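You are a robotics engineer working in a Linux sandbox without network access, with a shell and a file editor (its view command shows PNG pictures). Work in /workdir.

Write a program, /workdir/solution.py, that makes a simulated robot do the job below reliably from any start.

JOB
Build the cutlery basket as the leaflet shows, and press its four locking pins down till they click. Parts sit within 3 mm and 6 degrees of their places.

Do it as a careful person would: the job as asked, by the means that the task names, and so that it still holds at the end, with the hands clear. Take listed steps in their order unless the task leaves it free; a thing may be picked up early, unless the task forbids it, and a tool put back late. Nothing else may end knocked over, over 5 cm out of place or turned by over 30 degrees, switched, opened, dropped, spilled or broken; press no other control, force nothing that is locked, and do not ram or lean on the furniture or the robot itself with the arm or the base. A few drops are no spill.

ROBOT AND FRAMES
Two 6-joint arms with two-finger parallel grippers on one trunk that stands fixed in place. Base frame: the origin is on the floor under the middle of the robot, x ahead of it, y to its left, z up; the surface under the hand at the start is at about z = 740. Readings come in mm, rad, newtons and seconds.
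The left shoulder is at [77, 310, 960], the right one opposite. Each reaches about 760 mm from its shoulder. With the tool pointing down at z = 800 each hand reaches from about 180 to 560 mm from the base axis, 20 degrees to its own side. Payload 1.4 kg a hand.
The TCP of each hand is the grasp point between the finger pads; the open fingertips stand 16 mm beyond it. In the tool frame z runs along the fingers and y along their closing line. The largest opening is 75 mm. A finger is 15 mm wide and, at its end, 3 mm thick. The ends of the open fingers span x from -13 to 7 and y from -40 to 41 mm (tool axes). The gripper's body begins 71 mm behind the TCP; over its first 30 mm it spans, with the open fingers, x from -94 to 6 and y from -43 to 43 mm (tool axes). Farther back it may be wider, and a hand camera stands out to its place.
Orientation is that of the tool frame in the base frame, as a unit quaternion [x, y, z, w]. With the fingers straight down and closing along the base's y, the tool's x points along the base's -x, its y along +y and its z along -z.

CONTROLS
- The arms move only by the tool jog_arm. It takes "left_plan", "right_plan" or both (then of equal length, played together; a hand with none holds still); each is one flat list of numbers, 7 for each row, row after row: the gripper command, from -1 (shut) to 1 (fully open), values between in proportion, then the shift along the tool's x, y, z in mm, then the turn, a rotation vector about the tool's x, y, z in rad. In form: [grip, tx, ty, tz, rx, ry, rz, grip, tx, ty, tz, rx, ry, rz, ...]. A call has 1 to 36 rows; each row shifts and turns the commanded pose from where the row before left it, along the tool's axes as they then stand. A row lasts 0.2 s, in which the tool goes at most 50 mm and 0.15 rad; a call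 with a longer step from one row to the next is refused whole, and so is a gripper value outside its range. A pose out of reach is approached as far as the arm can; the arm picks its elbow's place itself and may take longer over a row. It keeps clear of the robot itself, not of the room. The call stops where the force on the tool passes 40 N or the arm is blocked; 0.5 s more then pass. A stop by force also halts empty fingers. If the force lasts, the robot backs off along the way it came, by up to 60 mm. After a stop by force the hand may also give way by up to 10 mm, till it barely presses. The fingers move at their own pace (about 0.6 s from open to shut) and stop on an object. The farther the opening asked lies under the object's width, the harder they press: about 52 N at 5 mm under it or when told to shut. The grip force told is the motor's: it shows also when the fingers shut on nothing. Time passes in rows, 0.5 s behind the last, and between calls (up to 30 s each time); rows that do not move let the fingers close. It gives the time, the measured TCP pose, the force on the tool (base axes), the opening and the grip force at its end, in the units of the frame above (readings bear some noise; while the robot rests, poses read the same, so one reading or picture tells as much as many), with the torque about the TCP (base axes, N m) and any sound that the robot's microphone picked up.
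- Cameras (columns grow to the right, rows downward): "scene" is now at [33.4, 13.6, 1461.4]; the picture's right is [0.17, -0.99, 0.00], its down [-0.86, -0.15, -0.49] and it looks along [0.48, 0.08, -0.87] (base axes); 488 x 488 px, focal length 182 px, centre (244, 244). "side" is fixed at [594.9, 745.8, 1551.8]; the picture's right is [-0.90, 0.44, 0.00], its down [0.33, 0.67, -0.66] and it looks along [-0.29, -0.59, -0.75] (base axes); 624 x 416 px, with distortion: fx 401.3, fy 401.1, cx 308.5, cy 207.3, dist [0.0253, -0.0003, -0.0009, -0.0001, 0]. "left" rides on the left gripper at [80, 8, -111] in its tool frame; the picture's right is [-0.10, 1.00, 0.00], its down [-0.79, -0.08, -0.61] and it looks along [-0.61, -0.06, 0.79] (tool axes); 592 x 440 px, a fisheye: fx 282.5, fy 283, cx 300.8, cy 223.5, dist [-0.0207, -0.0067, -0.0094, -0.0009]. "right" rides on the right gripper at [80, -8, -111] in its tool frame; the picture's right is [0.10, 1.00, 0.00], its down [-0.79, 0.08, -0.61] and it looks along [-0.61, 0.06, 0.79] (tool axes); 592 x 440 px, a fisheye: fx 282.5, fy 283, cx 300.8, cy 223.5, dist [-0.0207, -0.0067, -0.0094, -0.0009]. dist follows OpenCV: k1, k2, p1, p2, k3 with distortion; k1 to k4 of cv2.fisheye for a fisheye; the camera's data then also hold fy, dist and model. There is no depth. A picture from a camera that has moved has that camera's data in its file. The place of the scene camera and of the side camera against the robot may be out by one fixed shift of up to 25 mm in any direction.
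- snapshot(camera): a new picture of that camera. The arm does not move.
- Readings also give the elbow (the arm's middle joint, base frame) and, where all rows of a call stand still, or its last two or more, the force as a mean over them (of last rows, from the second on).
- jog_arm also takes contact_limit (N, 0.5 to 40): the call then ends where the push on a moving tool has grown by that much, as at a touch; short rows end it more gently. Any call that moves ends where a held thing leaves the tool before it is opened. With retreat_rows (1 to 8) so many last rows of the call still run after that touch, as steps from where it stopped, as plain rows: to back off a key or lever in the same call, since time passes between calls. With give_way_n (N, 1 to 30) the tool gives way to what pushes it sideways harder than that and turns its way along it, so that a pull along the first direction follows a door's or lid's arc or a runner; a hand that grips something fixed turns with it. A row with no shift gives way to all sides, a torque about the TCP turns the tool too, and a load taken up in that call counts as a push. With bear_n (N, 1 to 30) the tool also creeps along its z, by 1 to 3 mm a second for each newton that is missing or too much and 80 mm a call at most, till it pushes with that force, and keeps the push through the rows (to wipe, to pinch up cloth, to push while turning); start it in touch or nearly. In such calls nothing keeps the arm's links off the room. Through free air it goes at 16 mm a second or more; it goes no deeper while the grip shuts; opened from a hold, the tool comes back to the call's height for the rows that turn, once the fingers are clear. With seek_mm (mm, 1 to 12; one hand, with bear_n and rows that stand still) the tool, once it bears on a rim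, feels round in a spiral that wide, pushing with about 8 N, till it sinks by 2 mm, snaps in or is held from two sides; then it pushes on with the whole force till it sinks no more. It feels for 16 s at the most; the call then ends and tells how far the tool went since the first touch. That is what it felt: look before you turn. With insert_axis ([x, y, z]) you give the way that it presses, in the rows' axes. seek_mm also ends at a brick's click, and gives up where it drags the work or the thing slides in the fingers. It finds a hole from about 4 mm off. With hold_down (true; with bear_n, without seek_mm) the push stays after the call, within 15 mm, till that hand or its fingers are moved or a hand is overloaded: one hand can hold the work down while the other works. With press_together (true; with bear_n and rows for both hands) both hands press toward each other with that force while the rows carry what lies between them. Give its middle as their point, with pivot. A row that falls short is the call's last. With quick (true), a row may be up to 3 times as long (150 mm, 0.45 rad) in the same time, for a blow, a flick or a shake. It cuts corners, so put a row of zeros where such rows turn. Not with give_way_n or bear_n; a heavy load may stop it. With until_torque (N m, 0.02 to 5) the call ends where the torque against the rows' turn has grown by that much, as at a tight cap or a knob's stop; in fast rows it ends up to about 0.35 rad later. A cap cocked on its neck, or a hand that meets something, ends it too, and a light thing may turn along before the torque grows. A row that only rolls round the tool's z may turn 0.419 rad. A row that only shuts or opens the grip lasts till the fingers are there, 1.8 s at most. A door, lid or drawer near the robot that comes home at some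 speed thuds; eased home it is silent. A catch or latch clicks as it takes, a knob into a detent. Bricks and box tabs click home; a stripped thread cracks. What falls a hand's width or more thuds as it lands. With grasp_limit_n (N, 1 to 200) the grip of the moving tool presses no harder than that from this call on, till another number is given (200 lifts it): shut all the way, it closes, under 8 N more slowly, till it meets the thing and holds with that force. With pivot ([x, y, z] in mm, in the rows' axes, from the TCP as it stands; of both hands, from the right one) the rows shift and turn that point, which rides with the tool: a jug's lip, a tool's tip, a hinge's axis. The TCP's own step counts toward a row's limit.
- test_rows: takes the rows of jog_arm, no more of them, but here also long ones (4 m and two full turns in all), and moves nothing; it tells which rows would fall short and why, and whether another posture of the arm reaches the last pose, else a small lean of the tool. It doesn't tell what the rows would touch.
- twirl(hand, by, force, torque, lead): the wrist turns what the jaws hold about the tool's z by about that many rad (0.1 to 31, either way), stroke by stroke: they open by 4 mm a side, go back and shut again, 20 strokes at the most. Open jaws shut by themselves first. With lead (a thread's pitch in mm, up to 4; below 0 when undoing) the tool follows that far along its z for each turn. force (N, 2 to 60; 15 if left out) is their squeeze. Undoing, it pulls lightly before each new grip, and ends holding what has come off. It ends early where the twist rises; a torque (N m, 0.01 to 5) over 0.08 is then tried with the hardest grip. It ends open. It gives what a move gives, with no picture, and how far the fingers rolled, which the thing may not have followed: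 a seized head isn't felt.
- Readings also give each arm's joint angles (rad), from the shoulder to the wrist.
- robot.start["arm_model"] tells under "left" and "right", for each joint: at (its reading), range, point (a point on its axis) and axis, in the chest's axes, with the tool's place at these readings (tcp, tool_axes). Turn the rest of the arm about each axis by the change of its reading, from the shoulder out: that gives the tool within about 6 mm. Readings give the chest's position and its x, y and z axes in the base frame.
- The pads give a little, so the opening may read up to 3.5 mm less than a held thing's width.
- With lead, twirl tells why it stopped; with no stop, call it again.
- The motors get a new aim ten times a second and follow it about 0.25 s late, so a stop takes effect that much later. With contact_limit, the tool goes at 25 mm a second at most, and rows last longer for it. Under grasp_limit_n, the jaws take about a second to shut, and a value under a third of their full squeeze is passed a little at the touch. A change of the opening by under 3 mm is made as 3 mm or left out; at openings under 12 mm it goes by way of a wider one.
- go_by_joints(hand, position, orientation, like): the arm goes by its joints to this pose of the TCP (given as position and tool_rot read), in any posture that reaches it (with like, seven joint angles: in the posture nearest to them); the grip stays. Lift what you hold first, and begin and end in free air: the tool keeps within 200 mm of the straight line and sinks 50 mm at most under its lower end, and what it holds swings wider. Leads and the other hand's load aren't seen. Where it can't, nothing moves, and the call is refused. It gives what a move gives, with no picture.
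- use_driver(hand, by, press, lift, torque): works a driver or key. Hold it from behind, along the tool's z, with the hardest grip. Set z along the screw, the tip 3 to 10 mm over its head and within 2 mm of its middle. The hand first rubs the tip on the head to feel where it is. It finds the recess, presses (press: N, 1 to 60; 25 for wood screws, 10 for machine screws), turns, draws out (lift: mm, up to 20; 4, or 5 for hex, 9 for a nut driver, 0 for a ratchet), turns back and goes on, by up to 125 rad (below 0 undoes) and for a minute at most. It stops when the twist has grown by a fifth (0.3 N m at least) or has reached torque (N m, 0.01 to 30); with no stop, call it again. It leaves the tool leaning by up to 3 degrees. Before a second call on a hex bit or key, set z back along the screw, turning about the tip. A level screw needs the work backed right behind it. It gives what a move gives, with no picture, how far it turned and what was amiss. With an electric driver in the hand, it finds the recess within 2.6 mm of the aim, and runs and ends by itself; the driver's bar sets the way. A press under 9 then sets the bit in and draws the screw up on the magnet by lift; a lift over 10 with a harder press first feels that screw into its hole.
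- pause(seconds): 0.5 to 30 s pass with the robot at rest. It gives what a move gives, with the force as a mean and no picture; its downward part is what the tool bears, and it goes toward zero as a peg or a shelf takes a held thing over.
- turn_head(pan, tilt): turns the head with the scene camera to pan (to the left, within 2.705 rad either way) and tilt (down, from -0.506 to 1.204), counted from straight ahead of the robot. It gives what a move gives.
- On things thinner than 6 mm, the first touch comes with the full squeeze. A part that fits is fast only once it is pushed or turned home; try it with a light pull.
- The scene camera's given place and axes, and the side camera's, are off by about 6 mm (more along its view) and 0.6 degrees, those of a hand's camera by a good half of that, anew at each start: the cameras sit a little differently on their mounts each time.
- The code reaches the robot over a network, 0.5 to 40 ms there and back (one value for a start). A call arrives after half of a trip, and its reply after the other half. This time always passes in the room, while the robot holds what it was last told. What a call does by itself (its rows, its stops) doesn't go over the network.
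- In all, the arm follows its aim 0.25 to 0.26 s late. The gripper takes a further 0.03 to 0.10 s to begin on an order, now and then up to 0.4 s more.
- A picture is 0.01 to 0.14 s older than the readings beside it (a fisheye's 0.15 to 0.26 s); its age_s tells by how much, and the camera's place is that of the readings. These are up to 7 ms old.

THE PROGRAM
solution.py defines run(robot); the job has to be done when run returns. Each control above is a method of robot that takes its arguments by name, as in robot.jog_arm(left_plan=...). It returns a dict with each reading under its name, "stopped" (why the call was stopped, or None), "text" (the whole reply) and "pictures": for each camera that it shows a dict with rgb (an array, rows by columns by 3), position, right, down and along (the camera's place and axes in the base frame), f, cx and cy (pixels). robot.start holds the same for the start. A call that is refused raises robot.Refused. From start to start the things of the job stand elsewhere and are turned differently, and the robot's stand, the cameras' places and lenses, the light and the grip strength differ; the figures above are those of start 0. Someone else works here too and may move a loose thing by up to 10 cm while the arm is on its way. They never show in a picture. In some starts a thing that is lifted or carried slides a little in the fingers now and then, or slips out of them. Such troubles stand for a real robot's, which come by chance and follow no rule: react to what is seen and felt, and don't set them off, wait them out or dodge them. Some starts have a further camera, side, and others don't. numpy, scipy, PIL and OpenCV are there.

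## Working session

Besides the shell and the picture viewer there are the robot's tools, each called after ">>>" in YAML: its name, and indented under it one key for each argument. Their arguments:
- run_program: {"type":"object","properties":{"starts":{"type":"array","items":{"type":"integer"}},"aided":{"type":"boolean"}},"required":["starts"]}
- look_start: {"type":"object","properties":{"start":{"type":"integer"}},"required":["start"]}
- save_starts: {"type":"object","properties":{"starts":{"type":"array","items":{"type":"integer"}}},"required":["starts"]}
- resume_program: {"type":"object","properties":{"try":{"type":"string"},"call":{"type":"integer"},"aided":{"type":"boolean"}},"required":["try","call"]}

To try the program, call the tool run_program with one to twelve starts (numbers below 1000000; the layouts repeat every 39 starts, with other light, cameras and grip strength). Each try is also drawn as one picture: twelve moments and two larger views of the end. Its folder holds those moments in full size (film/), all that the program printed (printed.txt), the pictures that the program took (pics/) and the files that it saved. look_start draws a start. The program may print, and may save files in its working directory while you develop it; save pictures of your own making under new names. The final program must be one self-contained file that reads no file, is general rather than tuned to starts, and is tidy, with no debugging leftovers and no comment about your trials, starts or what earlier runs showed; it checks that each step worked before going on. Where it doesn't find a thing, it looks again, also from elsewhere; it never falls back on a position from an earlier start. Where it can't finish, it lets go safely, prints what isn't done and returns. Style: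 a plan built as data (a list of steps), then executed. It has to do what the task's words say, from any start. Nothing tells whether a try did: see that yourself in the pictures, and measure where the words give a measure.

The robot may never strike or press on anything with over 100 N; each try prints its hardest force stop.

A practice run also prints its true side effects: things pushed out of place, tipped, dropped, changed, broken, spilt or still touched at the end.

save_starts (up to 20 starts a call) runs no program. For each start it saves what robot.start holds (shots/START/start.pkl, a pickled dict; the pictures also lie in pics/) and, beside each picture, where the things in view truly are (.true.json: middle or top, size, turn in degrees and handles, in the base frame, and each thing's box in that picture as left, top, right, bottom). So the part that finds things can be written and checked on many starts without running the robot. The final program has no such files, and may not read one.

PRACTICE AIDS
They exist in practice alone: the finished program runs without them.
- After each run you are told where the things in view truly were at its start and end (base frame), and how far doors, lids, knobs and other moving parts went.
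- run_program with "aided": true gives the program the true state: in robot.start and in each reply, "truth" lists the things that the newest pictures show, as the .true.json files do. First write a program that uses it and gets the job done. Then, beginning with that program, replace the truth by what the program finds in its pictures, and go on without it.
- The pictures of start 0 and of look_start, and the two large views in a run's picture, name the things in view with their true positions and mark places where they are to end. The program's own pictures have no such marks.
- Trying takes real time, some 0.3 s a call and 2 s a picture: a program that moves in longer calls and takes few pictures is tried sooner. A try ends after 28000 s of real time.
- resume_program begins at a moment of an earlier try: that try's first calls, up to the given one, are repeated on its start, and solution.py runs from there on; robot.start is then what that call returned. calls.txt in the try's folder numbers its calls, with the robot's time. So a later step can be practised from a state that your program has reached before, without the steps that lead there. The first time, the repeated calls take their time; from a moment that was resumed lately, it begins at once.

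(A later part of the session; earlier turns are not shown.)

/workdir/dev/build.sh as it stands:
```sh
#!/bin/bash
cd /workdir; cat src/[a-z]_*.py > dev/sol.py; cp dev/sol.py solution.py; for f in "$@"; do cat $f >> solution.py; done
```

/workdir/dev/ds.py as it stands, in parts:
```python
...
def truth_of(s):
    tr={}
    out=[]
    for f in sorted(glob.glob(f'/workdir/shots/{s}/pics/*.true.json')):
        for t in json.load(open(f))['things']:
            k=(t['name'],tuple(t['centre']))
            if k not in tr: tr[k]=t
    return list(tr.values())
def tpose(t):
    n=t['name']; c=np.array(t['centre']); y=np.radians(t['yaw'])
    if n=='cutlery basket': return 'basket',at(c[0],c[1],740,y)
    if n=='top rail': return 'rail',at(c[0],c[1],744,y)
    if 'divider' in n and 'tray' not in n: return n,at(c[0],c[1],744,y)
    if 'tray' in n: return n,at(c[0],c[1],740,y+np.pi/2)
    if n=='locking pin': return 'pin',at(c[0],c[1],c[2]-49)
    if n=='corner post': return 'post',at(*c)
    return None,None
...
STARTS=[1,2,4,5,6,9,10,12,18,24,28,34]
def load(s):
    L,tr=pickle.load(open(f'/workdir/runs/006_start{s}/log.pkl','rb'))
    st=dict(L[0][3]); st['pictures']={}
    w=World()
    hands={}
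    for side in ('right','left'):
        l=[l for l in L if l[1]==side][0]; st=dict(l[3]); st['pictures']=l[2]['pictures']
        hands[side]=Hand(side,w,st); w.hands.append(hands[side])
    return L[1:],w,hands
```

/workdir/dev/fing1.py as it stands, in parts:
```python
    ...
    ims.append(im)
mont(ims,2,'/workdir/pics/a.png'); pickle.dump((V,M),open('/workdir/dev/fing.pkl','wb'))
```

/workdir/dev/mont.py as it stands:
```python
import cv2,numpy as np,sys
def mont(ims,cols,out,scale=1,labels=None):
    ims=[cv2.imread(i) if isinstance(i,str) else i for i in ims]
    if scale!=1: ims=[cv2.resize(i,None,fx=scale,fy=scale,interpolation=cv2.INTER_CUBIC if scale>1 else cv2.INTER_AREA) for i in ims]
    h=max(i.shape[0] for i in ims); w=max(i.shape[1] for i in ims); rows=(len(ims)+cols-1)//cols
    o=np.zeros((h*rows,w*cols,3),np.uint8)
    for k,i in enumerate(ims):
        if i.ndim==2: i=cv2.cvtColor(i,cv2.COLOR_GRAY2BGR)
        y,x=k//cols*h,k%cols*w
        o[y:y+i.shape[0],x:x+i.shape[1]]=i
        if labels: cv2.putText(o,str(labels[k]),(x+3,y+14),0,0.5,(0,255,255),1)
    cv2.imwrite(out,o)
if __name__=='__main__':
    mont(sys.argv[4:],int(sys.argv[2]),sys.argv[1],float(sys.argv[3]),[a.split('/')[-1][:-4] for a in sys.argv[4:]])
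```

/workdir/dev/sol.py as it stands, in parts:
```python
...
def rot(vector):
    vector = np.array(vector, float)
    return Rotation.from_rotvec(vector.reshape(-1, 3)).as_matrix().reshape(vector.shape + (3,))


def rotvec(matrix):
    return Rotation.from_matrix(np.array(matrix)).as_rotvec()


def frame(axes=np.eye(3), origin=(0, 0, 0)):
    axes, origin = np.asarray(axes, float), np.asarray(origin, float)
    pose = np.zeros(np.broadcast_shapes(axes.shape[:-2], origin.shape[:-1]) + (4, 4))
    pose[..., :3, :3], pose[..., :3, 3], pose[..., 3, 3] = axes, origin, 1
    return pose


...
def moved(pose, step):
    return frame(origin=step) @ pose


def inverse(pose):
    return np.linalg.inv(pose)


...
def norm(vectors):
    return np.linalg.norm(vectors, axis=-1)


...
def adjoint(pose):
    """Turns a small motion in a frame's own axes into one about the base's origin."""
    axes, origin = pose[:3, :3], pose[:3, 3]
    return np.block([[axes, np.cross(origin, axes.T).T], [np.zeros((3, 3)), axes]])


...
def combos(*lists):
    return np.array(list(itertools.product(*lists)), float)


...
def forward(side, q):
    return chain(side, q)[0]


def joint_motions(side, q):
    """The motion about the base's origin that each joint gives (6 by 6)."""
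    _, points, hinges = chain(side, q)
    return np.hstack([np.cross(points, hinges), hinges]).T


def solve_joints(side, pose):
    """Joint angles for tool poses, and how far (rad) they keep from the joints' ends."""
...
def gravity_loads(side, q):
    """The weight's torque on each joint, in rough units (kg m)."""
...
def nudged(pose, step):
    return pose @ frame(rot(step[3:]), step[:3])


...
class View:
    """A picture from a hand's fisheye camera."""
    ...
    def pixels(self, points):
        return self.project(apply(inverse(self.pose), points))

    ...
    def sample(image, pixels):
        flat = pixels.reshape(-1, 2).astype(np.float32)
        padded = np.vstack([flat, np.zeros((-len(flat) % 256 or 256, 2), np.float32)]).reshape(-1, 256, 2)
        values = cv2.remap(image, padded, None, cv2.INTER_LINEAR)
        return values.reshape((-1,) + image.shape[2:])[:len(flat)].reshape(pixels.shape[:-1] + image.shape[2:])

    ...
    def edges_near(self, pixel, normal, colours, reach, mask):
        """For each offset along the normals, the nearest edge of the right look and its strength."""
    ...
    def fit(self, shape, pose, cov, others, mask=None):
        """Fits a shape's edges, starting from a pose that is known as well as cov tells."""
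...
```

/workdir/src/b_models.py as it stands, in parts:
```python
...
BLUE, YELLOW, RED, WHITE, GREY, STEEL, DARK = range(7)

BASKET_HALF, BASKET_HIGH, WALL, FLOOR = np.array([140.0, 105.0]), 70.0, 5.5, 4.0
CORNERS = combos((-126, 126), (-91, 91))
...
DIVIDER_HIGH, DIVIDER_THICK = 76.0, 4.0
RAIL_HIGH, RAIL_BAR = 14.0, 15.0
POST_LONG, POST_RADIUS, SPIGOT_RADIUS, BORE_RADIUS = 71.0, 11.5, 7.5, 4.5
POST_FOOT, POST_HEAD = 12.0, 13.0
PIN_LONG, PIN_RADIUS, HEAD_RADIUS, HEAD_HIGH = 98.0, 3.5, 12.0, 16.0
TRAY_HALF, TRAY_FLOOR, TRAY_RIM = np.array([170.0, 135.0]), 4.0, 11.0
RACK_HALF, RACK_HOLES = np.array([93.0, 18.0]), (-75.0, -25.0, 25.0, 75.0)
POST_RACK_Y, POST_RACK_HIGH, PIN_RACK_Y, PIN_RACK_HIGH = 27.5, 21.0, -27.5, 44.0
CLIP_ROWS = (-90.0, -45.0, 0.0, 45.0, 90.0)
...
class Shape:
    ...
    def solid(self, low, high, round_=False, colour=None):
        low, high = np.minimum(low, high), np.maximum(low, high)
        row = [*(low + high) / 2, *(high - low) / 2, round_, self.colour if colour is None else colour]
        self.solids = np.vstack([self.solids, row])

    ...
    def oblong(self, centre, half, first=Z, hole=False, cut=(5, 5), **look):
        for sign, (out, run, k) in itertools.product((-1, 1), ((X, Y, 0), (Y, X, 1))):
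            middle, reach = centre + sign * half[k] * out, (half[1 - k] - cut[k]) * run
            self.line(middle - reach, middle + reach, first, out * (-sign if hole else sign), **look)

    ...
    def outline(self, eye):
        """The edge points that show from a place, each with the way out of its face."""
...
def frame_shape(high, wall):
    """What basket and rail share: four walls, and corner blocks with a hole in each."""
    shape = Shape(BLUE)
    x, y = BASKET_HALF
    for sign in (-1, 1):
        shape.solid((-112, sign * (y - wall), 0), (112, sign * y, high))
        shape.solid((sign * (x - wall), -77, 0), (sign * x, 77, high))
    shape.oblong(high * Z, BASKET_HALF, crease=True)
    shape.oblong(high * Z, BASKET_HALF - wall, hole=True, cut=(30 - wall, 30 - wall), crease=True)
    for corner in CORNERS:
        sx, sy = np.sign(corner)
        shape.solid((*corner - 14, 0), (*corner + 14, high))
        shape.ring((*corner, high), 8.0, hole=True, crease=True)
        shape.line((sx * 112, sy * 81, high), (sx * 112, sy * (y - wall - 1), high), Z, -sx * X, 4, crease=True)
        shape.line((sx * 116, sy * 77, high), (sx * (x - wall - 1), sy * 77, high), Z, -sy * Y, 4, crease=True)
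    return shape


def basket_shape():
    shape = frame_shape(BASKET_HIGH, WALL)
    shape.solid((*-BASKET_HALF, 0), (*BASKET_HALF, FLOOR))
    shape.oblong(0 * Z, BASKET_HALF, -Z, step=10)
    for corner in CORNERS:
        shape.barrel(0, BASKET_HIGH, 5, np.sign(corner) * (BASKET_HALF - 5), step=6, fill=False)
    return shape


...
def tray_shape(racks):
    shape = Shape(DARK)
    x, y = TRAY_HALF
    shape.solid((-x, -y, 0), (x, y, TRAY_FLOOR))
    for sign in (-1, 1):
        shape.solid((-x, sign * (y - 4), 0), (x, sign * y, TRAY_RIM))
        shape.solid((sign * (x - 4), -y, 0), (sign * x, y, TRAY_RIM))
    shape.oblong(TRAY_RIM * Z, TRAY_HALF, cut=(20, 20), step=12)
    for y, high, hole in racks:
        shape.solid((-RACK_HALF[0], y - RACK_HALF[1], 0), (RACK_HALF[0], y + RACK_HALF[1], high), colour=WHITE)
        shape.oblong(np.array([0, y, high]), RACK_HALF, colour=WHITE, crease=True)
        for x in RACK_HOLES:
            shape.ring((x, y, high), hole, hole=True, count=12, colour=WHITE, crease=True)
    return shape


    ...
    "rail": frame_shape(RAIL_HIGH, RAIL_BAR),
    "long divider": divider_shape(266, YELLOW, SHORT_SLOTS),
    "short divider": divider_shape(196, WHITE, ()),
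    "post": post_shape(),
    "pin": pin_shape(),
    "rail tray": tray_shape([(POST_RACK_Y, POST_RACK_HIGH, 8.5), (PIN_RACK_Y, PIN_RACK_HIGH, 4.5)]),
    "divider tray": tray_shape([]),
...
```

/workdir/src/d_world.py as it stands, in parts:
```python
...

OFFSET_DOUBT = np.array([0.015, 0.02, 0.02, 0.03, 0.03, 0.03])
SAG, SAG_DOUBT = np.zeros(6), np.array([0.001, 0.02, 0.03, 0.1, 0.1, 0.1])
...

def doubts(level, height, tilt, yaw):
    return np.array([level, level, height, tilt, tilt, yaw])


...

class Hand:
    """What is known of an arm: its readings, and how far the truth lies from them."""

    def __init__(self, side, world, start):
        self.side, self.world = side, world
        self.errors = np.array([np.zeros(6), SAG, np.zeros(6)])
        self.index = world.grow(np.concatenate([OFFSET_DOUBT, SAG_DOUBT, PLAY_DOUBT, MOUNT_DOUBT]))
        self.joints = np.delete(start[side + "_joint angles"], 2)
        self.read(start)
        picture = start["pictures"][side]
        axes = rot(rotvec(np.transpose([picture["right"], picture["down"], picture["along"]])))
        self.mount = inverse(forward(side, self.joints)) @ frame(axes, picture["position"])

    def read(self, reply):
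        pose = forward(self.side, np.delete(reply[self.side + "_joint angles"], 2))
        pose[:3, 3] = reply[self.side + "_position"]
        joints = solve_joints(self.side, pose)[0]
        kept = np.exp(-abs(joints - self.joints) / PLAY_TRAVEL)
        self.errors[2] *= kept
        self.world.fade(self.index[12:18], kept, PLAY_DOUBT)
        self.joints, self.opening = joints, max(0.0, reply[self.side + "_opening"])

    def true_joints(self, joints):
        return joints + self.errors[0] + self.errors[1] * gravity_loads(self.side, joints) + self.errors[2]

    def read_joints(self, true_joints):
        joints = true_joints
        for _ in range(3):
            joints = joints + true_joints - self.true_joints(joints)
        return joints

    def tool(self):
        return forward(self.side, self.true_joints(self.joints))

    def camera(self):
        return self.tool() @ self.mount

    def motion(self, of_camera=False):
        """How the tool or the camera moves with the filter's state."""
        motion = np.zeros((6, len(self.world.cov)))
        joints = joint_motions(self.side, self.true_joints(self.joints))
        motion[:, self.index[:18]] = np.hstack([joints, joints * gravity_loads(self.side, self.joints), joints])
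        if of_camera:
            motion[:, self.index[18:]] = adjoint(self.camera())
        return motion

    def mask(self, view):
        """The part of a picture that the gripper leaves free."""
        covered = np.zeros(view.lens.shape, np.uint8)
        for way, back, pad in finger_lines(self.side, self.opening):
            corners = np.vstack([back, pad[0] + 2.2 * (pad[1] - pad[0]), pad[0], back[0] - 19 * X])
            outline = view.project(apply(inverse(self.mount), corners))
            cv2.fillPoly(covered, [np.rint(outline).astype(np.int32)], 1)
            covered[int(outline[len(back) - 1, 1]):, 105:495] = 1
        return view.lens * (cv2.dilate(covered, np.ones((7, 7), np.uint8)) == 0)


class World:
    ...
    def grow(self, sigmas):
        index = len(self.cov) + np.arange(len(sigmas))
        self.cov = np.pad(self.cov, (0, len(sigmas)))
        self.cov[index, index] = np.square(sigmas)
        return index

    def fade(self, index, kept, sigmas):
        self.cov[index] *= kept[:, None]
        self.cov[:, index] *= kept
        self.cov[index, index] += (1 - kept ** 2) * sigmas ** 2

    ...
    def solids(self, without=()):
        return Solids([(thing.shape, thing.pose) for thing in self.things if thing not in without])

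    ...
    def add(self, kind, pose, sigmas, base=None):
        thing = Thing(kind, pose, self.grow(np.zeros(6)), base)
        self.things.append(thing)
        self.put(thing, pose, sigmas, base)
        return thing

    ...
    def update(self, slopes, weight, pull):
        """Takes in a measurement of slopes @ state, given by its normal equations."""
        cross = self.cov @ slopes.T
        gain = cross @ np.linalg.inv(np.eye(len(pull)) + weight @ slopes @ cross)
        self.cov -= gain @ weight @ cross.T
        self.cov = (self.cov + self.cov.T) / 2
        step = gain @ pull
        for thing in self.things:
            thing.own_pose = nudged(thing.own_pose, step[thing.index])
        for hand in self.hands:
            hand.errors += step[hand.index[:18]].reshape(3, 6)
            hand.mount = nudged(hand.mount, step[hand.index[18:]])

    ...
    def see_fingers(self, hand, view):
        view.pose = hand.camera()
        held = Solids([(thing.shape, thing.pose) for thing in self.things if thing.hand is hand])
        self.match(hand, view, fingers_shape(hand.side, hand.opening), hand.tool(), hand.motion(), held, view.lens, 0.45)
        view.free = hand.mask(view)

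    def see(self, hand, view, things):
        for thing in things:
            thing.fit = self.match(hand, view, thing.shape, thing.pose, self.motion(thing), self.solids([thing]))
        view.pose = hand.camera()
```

```bash
cd /workdir/dev; cat > t3.py <<'EOF'
from ds import *
np.set_printoptions(precision=1)
O=pickle.load(open('t1.pkl','rb'))
for s0,sd in ((2,'right'),(28,'right'),(18,'right')):
    print(s0,sd)
    for s,side,q,qt,res,su in O:
        if s==s0 and side==sd:
            A,B=forward(side,q),forward(side,qt)
            print(q,(qt-q)*1000,'base',B[:3,3]-A[:3,3],rotvec(B[:3,:3]@A[:3,:3].T)*1000,'tool',(inverse(A)@B)[:3,3],rotvec(A[:3,:3].T@B[:3,:3])*1000)
R={}
for s,side,q,qt,res,su in O:
    A,B=forward(side,q),forward(side,qt)
    R.setdefault((s,side),[]).append(np.r_[(qt-q)*1000,B[:3,3]-A[:3,3],rotvec(B[:3,:3]@A[:3,:3].T)*1000,(inverse(A)@B)[:3,3],rotvec(A[:3,:3].T@B[:3,:3])*1000])
print(np.median([np.std(v,0) for v in R.values()],0))
for k,v in R.items(): print(k,np.mean(v,0)[:9],np.std(v,0)[:6])
EOF
python3 t3.py
```

```text
2 right
[ 0.8 -0.4  2.1  1.4  1.9  1.6] [ 13.5  35.2 -14.   23.6  40.7  -1.9] base [ 1.9 -4.4 -1.5] [-61.    3.5  13.6] tool [-3.8 -1.6  2.9] [ 33.5 -42.9 -30.9]
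[0.5 0.5 1.4 1.3 1.8 1.5] [ 12.6  28.8 -43.1  42.9  39.8  -9.7] base [ 0.4 -2.2  0.2] [-48.8   7.3  25.9] tool [-2.  -0.9  0.2] [ 28.6 -38.7 -28. ]
[ 1.  -0.4  2.1  1.3  1.8  1.4] [  2.4  32.7 -18.4  32.2  40.3 -10.8] base [ 3.5 -6.5 -2. ] [-63.8  -6.5   7. ] tool [-5.4 -4.6  2.7] [ 51.2 -31.2 -23.6]
[ 0.9  0.3  1.5  1.1  1.7 -0.3] [  5.5  24.4 -26.1  45.9  40.3 -14.1] base [ 1.4 -6.8 -0.3] [-61.8  -4.8  12.5] tool [ 5.7 -3.9 -0.1] [ 25.8  52.6 -23.9]
[-0.1  0.   1.7  1.2  1.3 -0.5] [ 10.6  23.  -28.2  41.3  26.6  -6.5] base [-2.9 -1.3  0.3] [-24.   36.9  11.9] tool [ 3.   0.1 -1.2] [ 2.8 44.8 -7.7]
[-0.2  0.2  1.8  1.   1.3 -0.5] [ 14.3  24.9 -34.4  48.   24.6  -5.2] base [-2.5  0.8  0.6] [-16.9  41.5  16. ] tool [ 1.9  1.7 -0.9] [-0.5 46.7 -9.2]
[0.3 0.5 1.4 1.4 1.5 1.2] [ 10.1  32.3 -50.4  48.5  38.1  -4.6] base [ 1.1 -2.9  1.1] [-44.5  16.   22.7] tool [-2.8 -1.4 -1.2] [ 43.6 -25.5 -14.3]
[ 0.5  0.5  1.2  1.3  1.2 -0.9] [ -0.1  25.  -40.   51.4  37.5 -14.3] base [ 0.6 -7.4 -0. ] [-49.   10.1  10.9] tool [ 6.8 -1.7 -2.4] [-3.4 51.  -3.2]
[ 0.2  0.2  1.8  1.3  1.6 -1.3] [  4.2  31.6 -43.   46.5  24.7 -12.8] base [ 2.1 -2.7  3.8] [-29.1  29.9  21.4] tool [ 2.8 -1.7 -3.9] [-25.7  34.7 -18.2]
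[0.3 0.5 1.2 1.3 1.5 0.5] [  9.4  30.4 -50.6  54.3  38.9  -6.5] base [-0.8 -3.7  0.9] [-48.2  18.4  15.1] tool [ 0.3 -3.6 -1.2] [ 50.2  13.5 -13.6]
[ 0.7  0.3  1.8  0.8  1.5 -0.7] [ -1.6  28.4 -30.6  50.9  41.4 -18.2] base [ 2.4 -8.9 -2.2] [-64.7   5.1   5.9] tool [ 8.8 -3.4  0.2] [  0.9  63.9 -12.7]
28 right
[ 0.   0.7  1.2  1.3  1.7 -0.9] [ -6.9  35.2 -62.2  55.7   6.2 121.6] base [-4.  -0.6  1.4] [  -4.4   11.4 -127.4] tool [ 2.9  2.8 -1.4] [-18.6  23.7 124.4]
[ 0.   0.2  1.8  0.7  1.4 -0.2] [ -7.2  11.7 -23.   43.2  10.5 122.8] base [-4.8  0.7  0.8] [  33.    48.7 -124.4] tool [ 3.8  2.  -2.4] [  8.6  32.4 133.4]
[ 0.1  0.1  1.8  1.1  1.5 -0.1] [ -7.1  11.9 -24.   40.5   9.6 123.9] base [-3.7  1.5  3.3] [   6.4   42.3 -130.4] tool [ 2.8  2.5 -3.6] [  9.7  27.8 134. ]
[0.6 0.8 0.9 1.2 1.8 0.2] [ -5.   19.2 -27.9  39.9  10.2 121.1] base [-2.9 -0.9 -2.1] [   3.3   13.  -123.9] tool [3.4 0.4 1.4] [ 20.   26.8 120.1]
[0.1 1.  0.5 1.4 1.7 0. ] [ -4.1  16.4 -32.8  35.9   8.5 122.7] base [-3.5  1.4 -0.8] [  26.     2.5 -122.7] tool [ 3.4  1.7 -0.5] [ 11.3  19.1 123.4]
[0.1 0.3 1.4 1.1 1.8 0.8] [ -2.4  15.6 -24.5  36.5   9.4 125. ] base [1.2 0.9 0.3] [  28.2    2.9 -121.1] tool [-0.3  1.5  0. ] [ 27.8   9.  120.9]
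[ 0.2 -0.   2.   0.8  1.7  0.2] [ -7.8   4.3 -10.3  31.5   7.9 123.9] base [-3.4  1.   0.5] [  32.    18.7 -126.4] tool [ 3.   0.7 -1.7] [ 17.3  22.1 128.7]
[0.6 0.4 1.6 0.8 1.7 0.2] [ -6.9   4.6  -5.3  29.    7.6 120.9] base [-3.9 -1.6 -1.6] [  21.6   25.6 -122. ] tool [ 4.5 -0.1 -0. ] [ 17.7  25.  122.7]
[-0.   0.5  1.4  1.2  1.8  1. ] [  3.1  13.9 -26.5  32.8  12.2 128.4] base [3.4 1.7 1.2] [  -8.4   -5.7 -123. ] tool [-0.6  3.7 -1.4] [ 22.6  -1.9 121.3]
[ 0.2  0.5  1.4  1.   1.6 -0. ] [ -5.2  12.3 -21.3  37.6  10.7 124.4] base [-3.8  0.9  0. ] [  22.    30.8 -127.2] tool [ 3.4  1.6 -1.1] [ 13.6  28.  129. ]
[0.8 0.3 1.4 1.1 1.8 0.3] [ -0.9  10.6 -11.8  33.5  10.8 124.4] base [-4.3 -0.1 -1.7] [  13.3   11.8 -120. ] tool [4.2 1.9 0. ] [ 20.6  26.1 116.7]
18 right
[-0.2  0.3  1.7  0.9  1.8  0.1] [-20.8 -50.2  45.7 -39.8 -46.4  21.9] base [-1.9  1.6  3.8] [ 39.7 -57.9 -28.5] tool [ 1.1  0.1 -4.4] [-45.4 -33.7  50.4]
[-0.   0.6  1.2  1.2  1.7 -0.9] [-17.4 -48.9  56.9 -47.4 -39.9  25.9] base [-3.  -0.1  3.2] [ 43.3 -42.5 -34.5] tool [ 1.9  1.5 -3.7] [  6.5 -52.1  46.1]
[-0.1  0.2  1.8  1.1  1.5 -1. ] [-17.1 -50.7  40.5 -34.  -39.4  22.3] base [-2.9  2.2  3.8] [ 34.7 -48.4 -35.3] tool [-0.   3.4 -4. ] [ 15.3 -56.7  36.7]
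[ 0.4  1.   0.6  1.4  1.7 -0.9] [-11.5 -36.   54.9 -35.4 -43.9  30.6] base [-2.2  1.3  0.9] [ 52.6   2.2 -33.7] tool [-0.8  2.1 -1.4] [-14.3 -42.2  43.9]
[-0.3  0.6  1.2  1.   1.4 -0.6] [-26.7 -44.5  52.1 -40.4 -44.5  15.2] base [-3.3 -4.1  7.2] [ 36.  -42.1 -24.4] tool [ 1.5 -3.  -8.2] [ -5.7 -50.8  32.4]
[-0.3  0.9  0.8  1.1  1.5  0.3] [-16.1 -44.5  61.4 -48.4 -41.7  21.6] base [ 0.4 -0.7  7.3] [ 33.6 -43.3 -22.2] tool [-2.7  1.  -6.8] [-44.2 -21.2  33. ]
[-0.2  0.5  1.3  1.2  1.5 -1.2] [-24.7 -42.7  43.5 -41.1 -45.2  20.9] base [-2.  -1.8  4.1] [ 39.8 -46.8 -39.8] tool [ 2.3  0.5 -4.3] [ 24.3 -54.   42.9]
[0.7 0.4 1.3 1.1 1.9 1.1] [ -0.3 -35.4  48.6 -42.8 -35.1  39. ] base [-3.6  5.4  1.1] [ 60.2  -7.7 -27.4] tool [ 4.9  3.  -3.3] [-39.6  20.6  49.4]
[-0.6  0.6  1.1  1.3  1.3 -0.4] [-37.  -39.1  43.2 -40.9 -48.9   7.6] base [-3.1 -6.   5.5] [ 20.1 -57.2 -37.3] tool [ 0.9 -5.4 -6.8] [-21.9 -58.5  34. ]
[-0.2  0.2  1.5  1.1  1.4 -0.5] [-22.5 -47.9  40.6 -33.8 -46.5  19.2] base [-2.9  0.7  6.8] [ 42.4 -46.1 -24.6] tool [-0.1  1.5 -7.3] [-15.5 -56.9  32.4]
[0.3 0.8 0.7 1.4 1.6 1.4] [-14.5 -42.9  65.6 -48.9 -43.6  26.9] base [1.1 0.9 5.5] [ 53.8  -9.2 -33.1] tool [-0.2  2.2 -5.2] [-33.6  35.   41.5]
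[ 6.   5.3  7.4  6.1  5.3  5.6  1.5  2.8  1.5 11.3 10.   3.6  2.1  2.4  1.3 15.8 13.7  5.8]
(1, 'right') [-7.7  2.3 -8.4 15.7 -7.3 63.1 -0.9 -0.1  0.8] [5.5 3.9 4.7 3.3 3.5 5.5]
(1, 'left') [ -1.8  44.1 -58.6  60.7  40.2 -13.    2.9   7.9  -2.6] [ 6.3  8.1 21.6 13.4  2.4  7.1]
(2, 'right') [  7.3  28.8 -34.4  44.1  35.7  -9.5   0.6  -4.2   0.1] [ 5.3  3.8 11.6  8.6  6.5  4.8]
(2, 'left') [  1.8  39.8 -40.9  50.6  25.6  24.7   0.4   3.9  -0.6] [12.3  5.4  4.8  7.   8.2  9.9]
(4, 'right') [ 12.9 -37.6  42.9 -46.4  -9.9 -20.4  -2.1   5.7   3.2] [ 9.   6.4 10.8  8.2  4.4 10. ]
(4, 'left') [  4.1  11.2 -13.4  19.1  24.2   9.6  -0.1   2.7  -0.1] [3.9 1.  3.4 3.6 5.1 2.5]
(5, 'right') [ 17.3 -35.5  35.7 -45.8   4.1  32.3  -1.3   5.5   1.4] [13.8  9.   7.4  7.6  5.5 13. ]
(5, 'left') [ 23.  -55.3  60.7 -78.4  12.2  16.3  -1.7  -6.4   0.9] [16.7 14.4 15.  13.3  8.4 13.2]
(6, 'right') [  3.8 -20.   15.9 -13.    4.2   0.9  -0.7   0.7   3.1] [6.3 5.2 2.8 2.4 4.4 5.7]
(6, 'left') [ 17.8 -57.5  64.6 -70.7   1.2 -17.7  -3.1  -5.1   3.6] [12.7  3.9  3.2  5.   9.  11.4]
(9, 'right') [ 24.5 -38.3  42.1 -41.2  49.7 -24.1   0.4   1.9   5.7] [ 5.6  7.  13.3  9.9  3.4  5.1]
(9, 'left') [ 16.3 -24.5  26.1 -26.   38.9  50.6  -1.6  -2.3   4.7] [ 8.7  8.6 15.2 10.5  7.1  7. ]
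(10, 'right') [ 15.5  36.3 -53.4  58.5  30.9 -32.2  -1.4   0.1  -0.6] [ 6.8  5.  11.1  6.5  4.4  8. ]
(10, 'left') [  5.3  15.8 -22.6  26.7  25.7 -26.2   0.3   2.9  -0.8] [3.7 5.6 8.2 5.7 8.  2.3]
(12, 'right') [ 10.4 -13.9   9.8 -12.   18.2 -11.6   0.1   1.1   2.1] [6.9 6.6 7.3 7.5 6.2 5.9]
(12, 'left') [-23.6 -24.   27.6 -35.7 -29.8  -0.3  -0.6   1.6   0.7] [21.1 14.8 13.2  7.7  8.4 23.9]
(18, 'right') [-19.  -43.9  50.3 -41.2 -43.2  22.8  -2.1  -0.1   4.5] [8.9 5.1 8.2 5.2 3.8 7.7]
(18, 'left') [ -5.9  11.9 -14.6  18.6  -2.2 -29.5   0.4   3.5  -2. ] [1.3 5.3 7.4 4.4 6.1 3.5]
(24, 'right') [10.4 -4.8 -4.   8.  19.3 14.  -1.1  0.8  2.4] [4.4 3.3 2.7 3.4 3.4 5. ]
(24, 'left') [ -0.5  -2.8   6.2   2.3   3.4 -37.6  -0.5   2.1  -0.7] [3.4 2.8 3.3 2.7 5.9 3.1]
(28, 'right') [ -4.6  14.2 -24.5  37.8   9.4 123.6  -2.7   0.4   0.1] [ 3.2  7.9 14.3  6.9  1.6  2. ]
(28, 'left') [ -5.3   6.2  -3.4  10.9  -1.6 -54.2  -0.    4.4  -1.7] [2.6 1.7 3.5 1.2 5.5 3.7]
(34, 'right') [  7.8   1.9 -13.2  17.3  21.2   4.9  -1.4  -0.2   2.3] [4.1 5.4 6.1 3.8 2.4 2.5]
(34, 'left') [ -9.9  28.1 -37.7  44.    0.4  34.   -0.6   4.   -2. ] [3.5 3.8 7.4 4.4 5.  5.6]
```

```bash
cd /workdir/dev; cat > t4.py <<'EOF'
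from ds import *
from scipy.optimize import minimize
np.set_printoptions(precision=1)
O=pickle.load(open('t1.pkl','rb'))
R={}
for s,side,q,qt,res,su in O:
    if max(p*u for k,p,u in su)<70: continue
    A,B=forward(side,q),forward(side,qt); p=A[:3,3]
    e=np.r_[B[:3,3]-p,rotvec(B[:3,:3]@A[:3,:3].T)]
    S=np.linalg.inv(adjoint(frame(origin=p))); J=S@joint_motions(side,q); Jr=J*np.array([0,0,0,1,1,1])[:,None]; g=gravity_loads(side,q)
    Tl=S@adjoint(A); Bs=S@adjoint(frame(origin=[400,0,750]))
    R.setdefault((s,side),[]).append((e,dict(off=J,rot=Jr,sag=J*g,rsag=Jr*g,tool=Tl,base=Bs,lin=J*(q-[0,.4,1.4,1.1,1.57,0]),wj=J,wp=np.eye(6),wt=Tl,wr=Jr)))
init=dict(off=[.005]*6,rot=[.02]*6,sag=[.01]*6,rsag=[.01]*6,tool=[1,1,1,.005,.005,.005],base=[1,1,1,.002,.002,.002],lin=[.003]*6,wj=[.002]*6,wp=[.5,.5,.5,.002,.002,.002],wt=[.5,.5,.5,.002,.002,.002],wr=[.002]*6)
def run(names):
    x=np.log(np.concatenate([init[n] for n in names])); DD=[]
    for v in R.values():
        y=np.concatenate([e for e,_ in v]); Ks=[]
        for n in names:
            F=np.vstack([f[n] for _,f in v])
            for j in range(6):
                K=np.outer(F[:,j],F[:,j])
                if n[0]=='w': K=K*np.kron(np.eye(len(v)),np.ones((6,6)))
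                Ks.append(K)
        DD.append((y,np.array(Ks),np.diag(np.tile([.01,.01,.01,1e-7,1e-7,1e-7],len(v)))))
    def f(x):
        s=np.exp(2*x); t=0; g=0
        for y,Ks,N in DD:
            K=np.tensordot(s,Ks,1)+N; Ki=np.linalg.inv(K); a=Ki@y; t+=.5*(y@a+np.linalg.slogdet(K)[1]); g=g+s*np.tensordot(Ks,Ki-np.outer(a,a),2)
        return t,g
    r=minimize(f,x,jac=True,method='L-BFGS-B',bounds=[(-10,3)]*len(x)); s=np.exp(r.x).reshape(-1,6)
    print(round(r.fun),*[f'\n   {n}:{np.where(np.array(init[n])>.1,a,a*1000)}' for n,a in zip(names,s)])
run(['off','sag','wj']); run(['off','rot','wj','wp']); run(list(init))
EOF
python3 t4.py
```

```text
-1567 
   off:[12.4 30.2 35.1 40.  24.  37.8] 
   sag:[ 10.    9.2   0.9  98.8 205.4  10.1] 
   wj:[ 8.8  6.6 10.   7.2  5.3  8.5]
-2079 
   off:[ 7.5  6.5  0.   5.8 21.3 39.2] 
   rot:[ 4.6 16.2 16.2 16.2 16.3  0. ] 
   wj:[2.6 3.4 0.  0.  2.3 0.1] 
   wp:[1.2 2.9 0.9 4.7 3.2 1.7]
-2496 
   off:[ 6.7  8.1  7.9 39.  19.7 38.3] 
   rot:[3.9 3.1 3.1 3.1 5.2 0.1] 
   sag:[10.   3.4 11.4 57.6 85.9  9.4] 
   rsag:[ 10.    6.9   1.1 117.1 283.3   9.4] 
   tool:[0.7 0.  4.1 1.3 1.5 6.1] 
   base:[ 8.4  1.7  0.   5.1 12.9  0. ] 
   lin:[1.1 4.4 0.1 4.2 0.3 0.6] 
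   wj:[2.5 0.3 0.  0.  0.  0. ] 
   wp:[0.4 0.2 0.5 0.  1.6 1. ] 
   wt:[0.4 0.7 0.2 2.6 2.3 0. ] 
   wr:[1.  0.  0.  0.  1.5 0. ]
```

```bash
cd /workdir/dev; sed -i '$d' t4.py; cat >> t4.py <<'EOF'
run(['off','base','wj','wp']); run(['off','base','tool','wj','wp']); run(['off','base','tool','sag','wj','wp']);  run(['off','base','tool','rsag','wj','wp']); run(['off','base','tool','rot','rsag','wj','wp'])
EOF
python3 t4.py
```

```text
-2339 
   off:[ 8.2  5.6  0.  34.9 21.7 39.8] 
   base:[ 8.3  2.   2.2  6.3 10.2  0. ] 
   wj:[2.7 0.8 0.  0.9 0.  0. ] 
   wp:[1.  1.2 0.6 3.8 4.1 1.6]
-2430 
   off:[ 7.8  9.4  5.4 37.  21.8 38.7] 
   base:[ 8.5  2.   0.   5.5 11.9  0. ] 
   tool:[0.6 0.  4.2 0.4 1.8 6. ] 
   wj:[2.3 0.6 0.  0.  0.  0. ] 
   wp:[0.7 0.7 0.5 3.5 4.2 2. ]
-2463 
   off:[ 7.6  8.2  5.2 36.1 21.6 39. ] 
   base:[ 8.2  1.7  0.1  5.1 12.2  0.1] 
   tool:[0.7 0.  3.6 0.9 2.  4.7] 
   sag:[ 10.    6.4   1.   99.4 283.5   9.9] 
   wj:[2.4 0.  0.  0.  0.  0. ] 
   wp:[0.7 0.7 0.5 2.9 3.6 1.9]
-2468 
   off:[ 7.9 10.3  3.8 36.2 21.8 38.4] 
   base:[ 8.6  1.7  0.   5.1 13.2  0. ] 
   tool:[0.6 0.  4.4 1.3 1.7 7.4] 
   rsag:[ 10.   10.1  23.1 141.8 328.    9.8] 
   wj:[2.4 0.6 0.  0.  0.  0. ] 
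   wp:[0.7 0.6 0.5 2.6 3.1 1.8]
-2469 
   off:[ 7.4 10.3  4.2 36.5 20.6 38.2] 
   base:[ 8.6  1.7  0.   5.1 13.1  0. ] 
   tool:[0.6 0.  4.4 1.3 1.6 7. ] 
   rot:[2.5 5.8 5.8 5.8 4.4 0. ] 
   rsag:[ 10.   10.1   4.8 137.3 327.6   9.8] 
   wj:[2.4 0.6 0.  0.  0.  0. ] 
   wp:[0.7 0.6 0.5 2.6 3.1 1.8]
```

```bash
cd /workdir; python3 - <<'EOF'
s=open('src/d_world.py').read()
a=s.index('OFFSET_DOUBT ='); b=s.index('def doubts(')
s=s[:a]+'''# How far an arm may be out: the joints' zeros, their sag under weight, the arm's foot and the tool's
# place; then the rest, which changes slowly with posture, and the gears' play, which changes fast.
ARM_DOUBT = np.array([[0.008, 0.01, 0.006, 0.037, 0.022, 0.04], [0, 0.007, 0.005, 0.1, 0.2, 0],
                      [8.5, 2, 1, 0.005, 0.012, 0.001], [0.7, 0.5, 3.5, 0.001, 0.002, 0.005],
                      [0.7, 0.7, 0.5, 0.003, 0.0035, 0.002], [0.0024, 0.0006, 0.0006, 0.001, 0.001, 0.001]])
DRIFT_TRAVEL, PLAY_TRAVEL = 0.6, 0.015
MOUNT_DOUBT = np.array([2.2, 2.2, 3.8, 0.005, 0.005, 0.005])
MIDDLE = np.array([400.0, 0.0, 750.0])


'''+s[b:]
a=s.index('class Hand:'); b=s.index('    def mask(self, view)')
s=s[:a]+'''class Hand:
    """What is known of an arm: its readings, and how far the truth lies from them."""

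    def __init__(self, side, world, start):
        self.side, self.world = side, world
        self.errors = np.zeros(ARM_DOUBT.size)
        self.index, self.mount_index = world.grow(ARM_DOUBT.ravel()), world.grow(MOUNT_DOUBT)
        self.joints = np.delete(start[side + "_joint angles"], 2)
        self.read(start)
        picture = start["pictures"][side]
        axes = rot(rotvec(np.transpose([picture["right"], picture["down"], picture["along"]])))
        self.mount = inverse(forward(side, self.joints)) @ frame(axes, picture["position"])
        world.hands.append(self)
        slopes = np.zeros((3, len(world.cov)))
        slopes[:, self.index] = self.error_terms(np.array([0.3, 0.4, 1.5, 1.1, np.pi / 2, 0]))[:3]
        world.update(slopes, np.eye(3) / 3.5 ** 2, np.zeros(3))

    def read(self, reply):
        pose = forward(self.side, np.delete(reply[self.side + "_joint angles"], 2))
        pose[:3, 3] = reply[self.side + "_position"]
        joints = solve_joints(self.side, pose)[0]
        travel = abs(joints - self.joints)
        kept = np.exp(-np.concatenate([np.full(6, norm(travel) / DRIFT_TRAVEL), travel / PLAY_TRAVEL]))
        self.errors[-12:] *= kept
        self.world.fade(self.index[-12:], kept, ARM_DOUBT[-2:].ravel())
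        self.joints, self.opening = joints, max(0.0, reply[self.side + "_opening"])
        self.read_pose, self.terms = pose, self.error_terms(joints)

    def error_terms(self, joints):
        """The TCP's shift and the tool's turn that each of the arm's errors gives."""
        pose, motions = forward(self.side, joints), joint_motions(self.side, joints)
        here = adjoint(frame(origin=pose[:3, 3]))
        return np.linalg.solve(here, np.hstack([motions, motions * gravity_loads(self.side, joints),
                                                adjoint(frame(origin=MIDDLE)), adjoint(pose), here, motions]))

    def tool(self):
        error = self.terms @ self.errors
        return frame(rot(error[3:]) @ self.read_pose[:3, :3], self.read_pose[:3, 3] + error[:3])

    def as_read(self, pose):
        """What the arm will read when its tool is truly at this pose."""
        read = pose
        for _ in range(2):
            error = self.error_terms(solve_joints(self.side, read)[0]) @ self.errors
            read = frame(rot(-error[3:]) @ pose[:3, :3], pose[:3, 3] - error[:3])
        return read

    def camera(self):
        return self.tool() @ self.mount

    def motion(self, of_camera=False):
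        """How the tool or the camera moves with the filter's state."""
        motion = np.zeros((6, len(self.world.cov)))
        motion[:, self.index] = adjoint(frame(origin=self.tool()[:3, 3])) @ self.terms
        if of_camera:
            motion[:, self.mount_index] = adjoint(self.camera())
        return motion

'''+s[b:]
s=s.replace('''            hand.errors += step[hand.index[:18]].reshape(3, 6)
            hand.mount = nudged(hand.mount, step[hand.index[18:]])''','''            hand.errors += step[hand.index]
            hand.mount = nudged(hand.mount, step[hand.mount_index])''')
open('src/d_world.py','w').write(s)
s=open('src/b_models.py').read()
s=s.replace("70.0, 5.5, 4.0","70.0, 6.0, 4.0").replace("RAIL_BAR = 14.0, 15.0","RAIL_BAR = 14.0, 15.5").replace("high), 8.0, hole=True","high), 7.45, hole=True")
s=s.replace("71.0, 11.5, 7.5, 4.5","71.0, 11.4, 7.5, 4.0").replace("98.0, 3.5, 12.0, 16.0","98.0, 3.5, 11.8, 15.5")
s=s.replace("shape.oblong(0 * Z, BASKET_HALF, -Z, step=10)","shape.oblong(0.7 * Z, BASKET_HALF - 0.5, -Z, step=10)")
s=s.replace('''RACK_HALF, RACK_HOLES = np.array([93.0, 18.0]), (-75.0, -25.0, 25.0, 75.0)
POST_RACK_Y, POST_RACK_HIGH, PIN_RACK_Y, PIN_RACK_HIGH = 27.5, 21.0, -27.5, 44.0''','''RACK_HALF, RACK_HOLES = 93.7, (-75.0, -25.0, 25.0, 75.0)
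POST_RACK_Y, POST_RACK_HIGH, PIN_RACK_Y, PIN_RACK_HIGH = 27.5, 21.0, -27.0, 44.0''')
s=s.replace('''    for y, high, hole in racks:
        shape.solid((-RACK_HALF[0], y - RACK_HALF[1], 0), (RACK_HALF[0], y + RACK_HALF[1], high), colour=WHITE)
        shape.oblong(np.array([0, y, high]), RACK_HALF, colour=WHITE, crease=True)''','''    for y, half, high, hole in racks:
        shape.solid((-RACK_HALF, y - half, 0), (RACK_HALF, y + half, high), colour=WHITE)
        shape.oblong(np.array([0, y, high]), (RACK_HALF, half), colour=WHITE, crease=True)''')
s=s.replace("[(POST_RACK_Y, POST_RACK_HIGH, 8.5), (PIN_RACK_Y, PIN_RACK_HIGH, 4.5)]","[(POST_RACK_Y, 18.3, POST_RACK_HIGH, 8.4), (PIN_RACK_Y, 15.6, PIN_RACK_HIGH, 4.9)]")
s=s.replace("np.array([170.0, 135.0])","np.array([170.4, 135.5])")
open('src/b_models.py','w').write(s)
EOF
dev/build.sh; cd dev; sed -i 's/; w.hands.append(hands\[side\])//' ds.py; cat > t1.py <<'EOF'
from ds import *
OUT=[];VIEWS={}
for s in STARTS:
    L,w,H=load(s); tr=truth_of(s)
    for t in tr:
        k,p=tpose(t)
        if k=='basket' : w.add(k,p,doubts(.4,.1,.0003,.006))
        if k=='rail': rail=w.add(k,p,doubts(.4,.2,.0003,.006))
        if k and 'divider' in k and 'tray' not in k: w.add(k,p,doubts(.4,.2,.01,.006))
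    w.add('rail tray',moved(rail.pose,-4*Z),doubts(.5,.1,.0003,.003),rail)
    for t in tr:
        k,p=tpose(t)
        if k=='pin' or k=='post' and t['tilt']<3: w.add(k,p,doubts(1,.5,.03,.001))
    w.things.sort(key=lambda t:['basket','rail','long divider','short divider','rail tray','pin','post'].index(t.kind))
    VIEWS[s]=[]; jump=[]
    for i,l in enumerate(L):
        h=H[l[1]]; h.read(l[3]); v=View(l[2]['pictures'][l[1]]); t0=time.time()
        w.see_fingers(h,v); A=h.tool(); w.see(h,v,w.things); B=h.tool(); jump.append((norm(A[:3,3]-B[:3,3]),norm(rotvec(A[:3,:3].T@B[:3,:3]))*1000))
        res=[]
        for t in w.things:
            if t.fit.used:
                px,nr,sl,r=v.outline(t.shape,t.pose,w.solids([t]),v.free); pl,st=v.edges_near(px,nr,r[:,9],4,v.free); c=pl.shape[1]//2
                res.append((t.kind,r,pl[:,c],st[:,c],norm(sl[:,:3])))
        OUT.append((s,l[1],h.joints.copy(),h.tool(),res,[(t.kind,t.fit.points,t.fit.support) for t in w.things]))
        VIEWS[s].append((v.pose.copy(),np.packbits(v.free>0)))
    VIEWS[s]=(VIEWS[s],[(t.kind,t.pose) for t in w.things])
    print(s,' '.join(f'{a:.1f}/{b:.0f}' for a,b in jump))
pickle.dump(OUT,open('/workdir/dev/t1.pkl','wb')); pickle.dump(VIEWS,open('views.pkl','wb'))
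EOF
python3 t1.py; cat >> ds.py <<'EOF'
def views(s):
    L,_=pickle.load(open(f'/workdir/runs/006_start{s}/log.pkl','rb')); V,T=pickle.load(open('/workdir/dev/views.pkl','rb'))[s]; out=[]
    for l,(p,f) in zip(L[1:],V):
        v=View(l[2]['pictures'][l[1]]); v.pose=p; v.free=np.unpackbits(f).reshape(440,592).astype('f4'); v.side=l[1]; v.raw=l[2]['pictures'][l[1]]['rgb']; out.append(v)
    return out,T
EOF
cat > t5.py <<'EOF'
from ds import *
ims=[]
for s in STARTS:
    V,T=views(s)
    for t in truth_of(s):
        if t['name']=='corner post' and abs(t['centre'][2]-784)>.5:
            c=np.array(t['centre']); cand=sorted([v for v in V if v.sample(v.free,v.pixels(c+combos((-25,25),(-25,25),(0,)))).min()>.9],key=lambda v:norm(v.pose[:3,3]-c))
            for v in cand[:1]:
                u=v.pixels(c); k=norm(v.pose[:3,3]-c)/282*.75; M=np.array([[k**-1,0,0],[0,k**-1,0]])*1; sc=1.6*norm(v.pose[:3,3]-c)/282
                im=cv2.warpAffine(v.raw[...,::-1],np.array([[sc,0,90-sc*u[0]],[0,sc,90-sc*u[1]]]),(180,180),flags=cv2.INTER_CUBIC); cv2.putText(im,f"{s} t{t['tilt']} z{c[2]:.0f}",(2,12),0,.45,(0,255,255)); ims.append(im)
mont(ims,8,'/workdir/pics/a.png')
EOF
python3 t5.py
```

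```text
1 3.6/75 3.3/2 0.3/5 3.5/12 1.1/4 1.8/6 0.8/6 1.7/5 1.8/4 1.5/4 1.4/5 5.1/59 2.4/8 3.3/9 2.2/3 1.7/6 0.6/4
2 5.5/62 4.2/6 0.8/6 1.4/3 1.0/5 0.7/4 0.7/4 1.4/1 0.6/7 0.2/5 1.1/6 2.2/60 2.6/11 3.9/19 0.9/4 2.9/9 0.7/4
4 5.3/57 1.5/7 2.4/5 1.9/2 0.8/8 2.1/1 0.6/2 1.0/1 1.7/4 1.4/6 0.8/4 2.3/25 2.0/6 2.3/11 1.7/2 2.3/5 1.8/6
5 2.8/63 3.0/7 1.9/6 1.3/5 3.3/7 2.9/6 1.9/7 0.9/3 0.7/9 1.0/4 1.1/2 1.5/80 0.8/8 1.3/8 3.6/4 1.5/6 0.8/6
6 4.1/25 1.8/6 1.3/7 2.9/5 3.2/5 1.6/5 2.4/7 0.4/7 0.8/6 1.1/2 1.4/4 3.4/82 2.1/4 2.3/7 1.5/4 1.8/6 0.8/5
9 8.0/79 4.8/3 2.2/6 2.0/6 1.3/3 1.0/3 1.2/4 1.1/5 1.6/5 0.8/4 0.4/2 5.7/52 1.6/5 7.1/16 1.1/7 1.3/3 1.7/6
10 3.3/72 3.5/8 2.6/4 1.6/8 2.0/6 2.7/7 1.6/6 1.7/1 2.2/7 1.4/6 1.2/4 3.2/35 1.6/7 2.2/19 3.1/5 0.5/6 0.9/6
12 2.5/30 2.0/8 3.3/10 1.5/7 2.6/5 3.0/6 2.7/10 1.3/5 1.2/7 1.9/4 1.3/4 3.6/70 1.7/8 2.9/6 1.4/1 0.7/4 1.5/4
18 3.4/77 2.3/3 1.9/3 4.0/7 1.6/3 3.4/5 1.2/6 2.3/2 1.9/3 1.1/3 1.4/2 3.5/26 2.1/7 1.2/7 0.7/2 1.3/12 0.6/6
24 2.3/21 2.7/7 1.2/3 1.8/5 1.4/5 0.8/5 0.5/5 1.4/6 2.3/5 1.3/3 0.5/4 2.6/36 1.9/10 3.9/7 1.5/5 1.9/3 1.2/4
28 5.4/131 3.0/7 0.6/1 4.4/7 1.2/2 0.8/1 0.8/4 0.9/2 1.7/5 0.3/4 1.7/4 2.9/51 0.5/2 5.5/21 1.1/2 1.1/2 0.3/4
34 4.1/21 2.0/5 1.2/3 1.8/6 3.6/8 2.0/5 1.2/3 0.7/4 2.0/5 0.4/3 0.7/4 3.2/62 1.0/8 4.3/14 3.3/7 1.0/4 0.2/5
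```

View /workdir/pics/a.png

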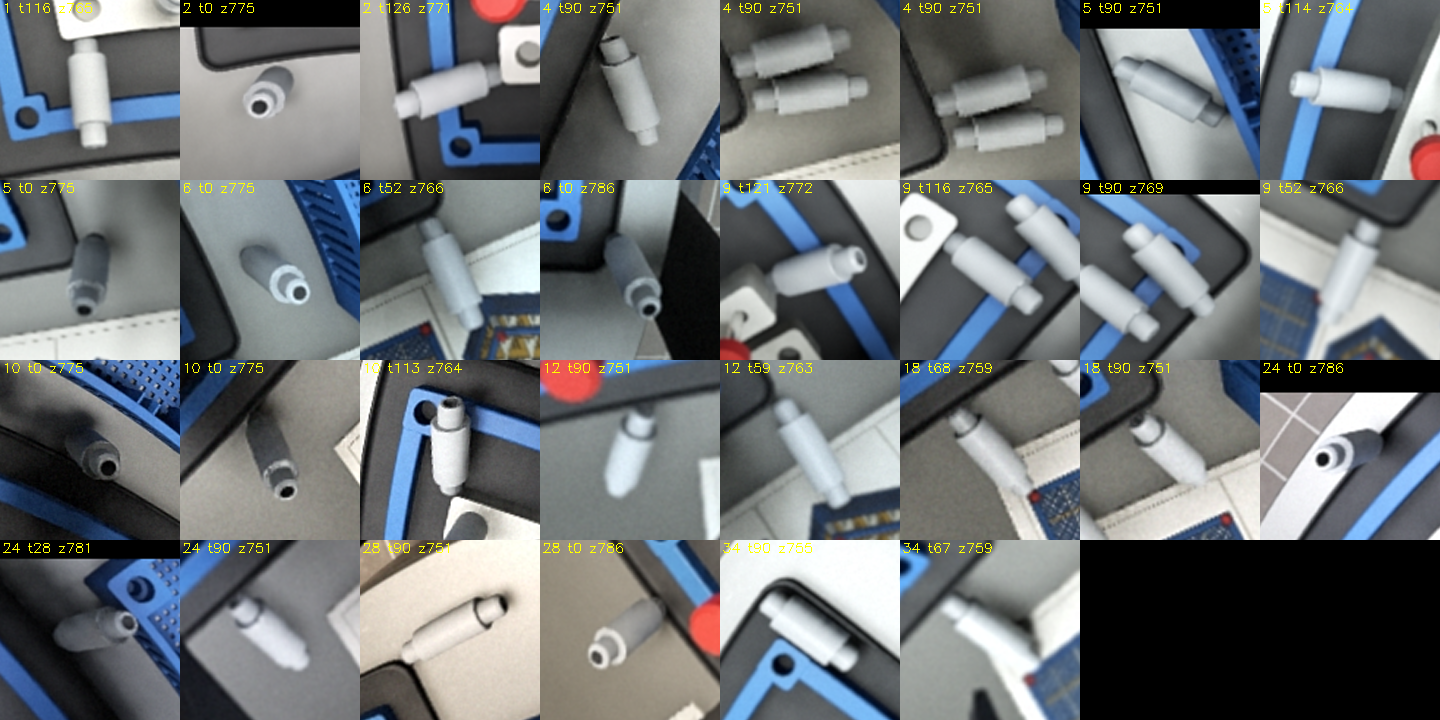

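```bash
cd /workdir/dev; cat > t6.py <<'EOF'
from ds import *
ims=[]
for s in (1,2,9,12,18,28):
    V,T=views(s)
    x,y=np.meshgrid(np.arange(1000,100,-2.),np.arange(700,-700,-2.),indexing='ij'); P=np.stack([x,y,740+0*x],-1)
    acc=np.zeros(x.shape+(3,)); W=np.zeros(x.shape)
    for v in V:
        u=v.pixels(P); d=v.pose[:3,3]-P; w=v.sample(v.free,u)*(d[...,2]/norm(d))**14; acc+=w[...,None]*v.sample(v.rgb,u); W+=w
    im=np.clip(acc/(W[...,None]+1e-12),0,255)[...,::-1].astype('u1').copy()
    for k in range(200,1000,100): cv2.putText(im,str(k),(0,(1000-k)//2+4),0,.4,(0,255,255)); im[(1000-k)//2,::6]=(0,255,255)
    for k in range(-600,700,200): cv2.putText(im,str(k),((700-k)//2,445),0,.4,(0,255,255)); im[::6,(700-k)//2]=(0,255,255)
    ims.append(im)
mont(ims,2,'/workdir/pics/a.png')
EOF
python3 t6.py
```

```text
(no output)
```

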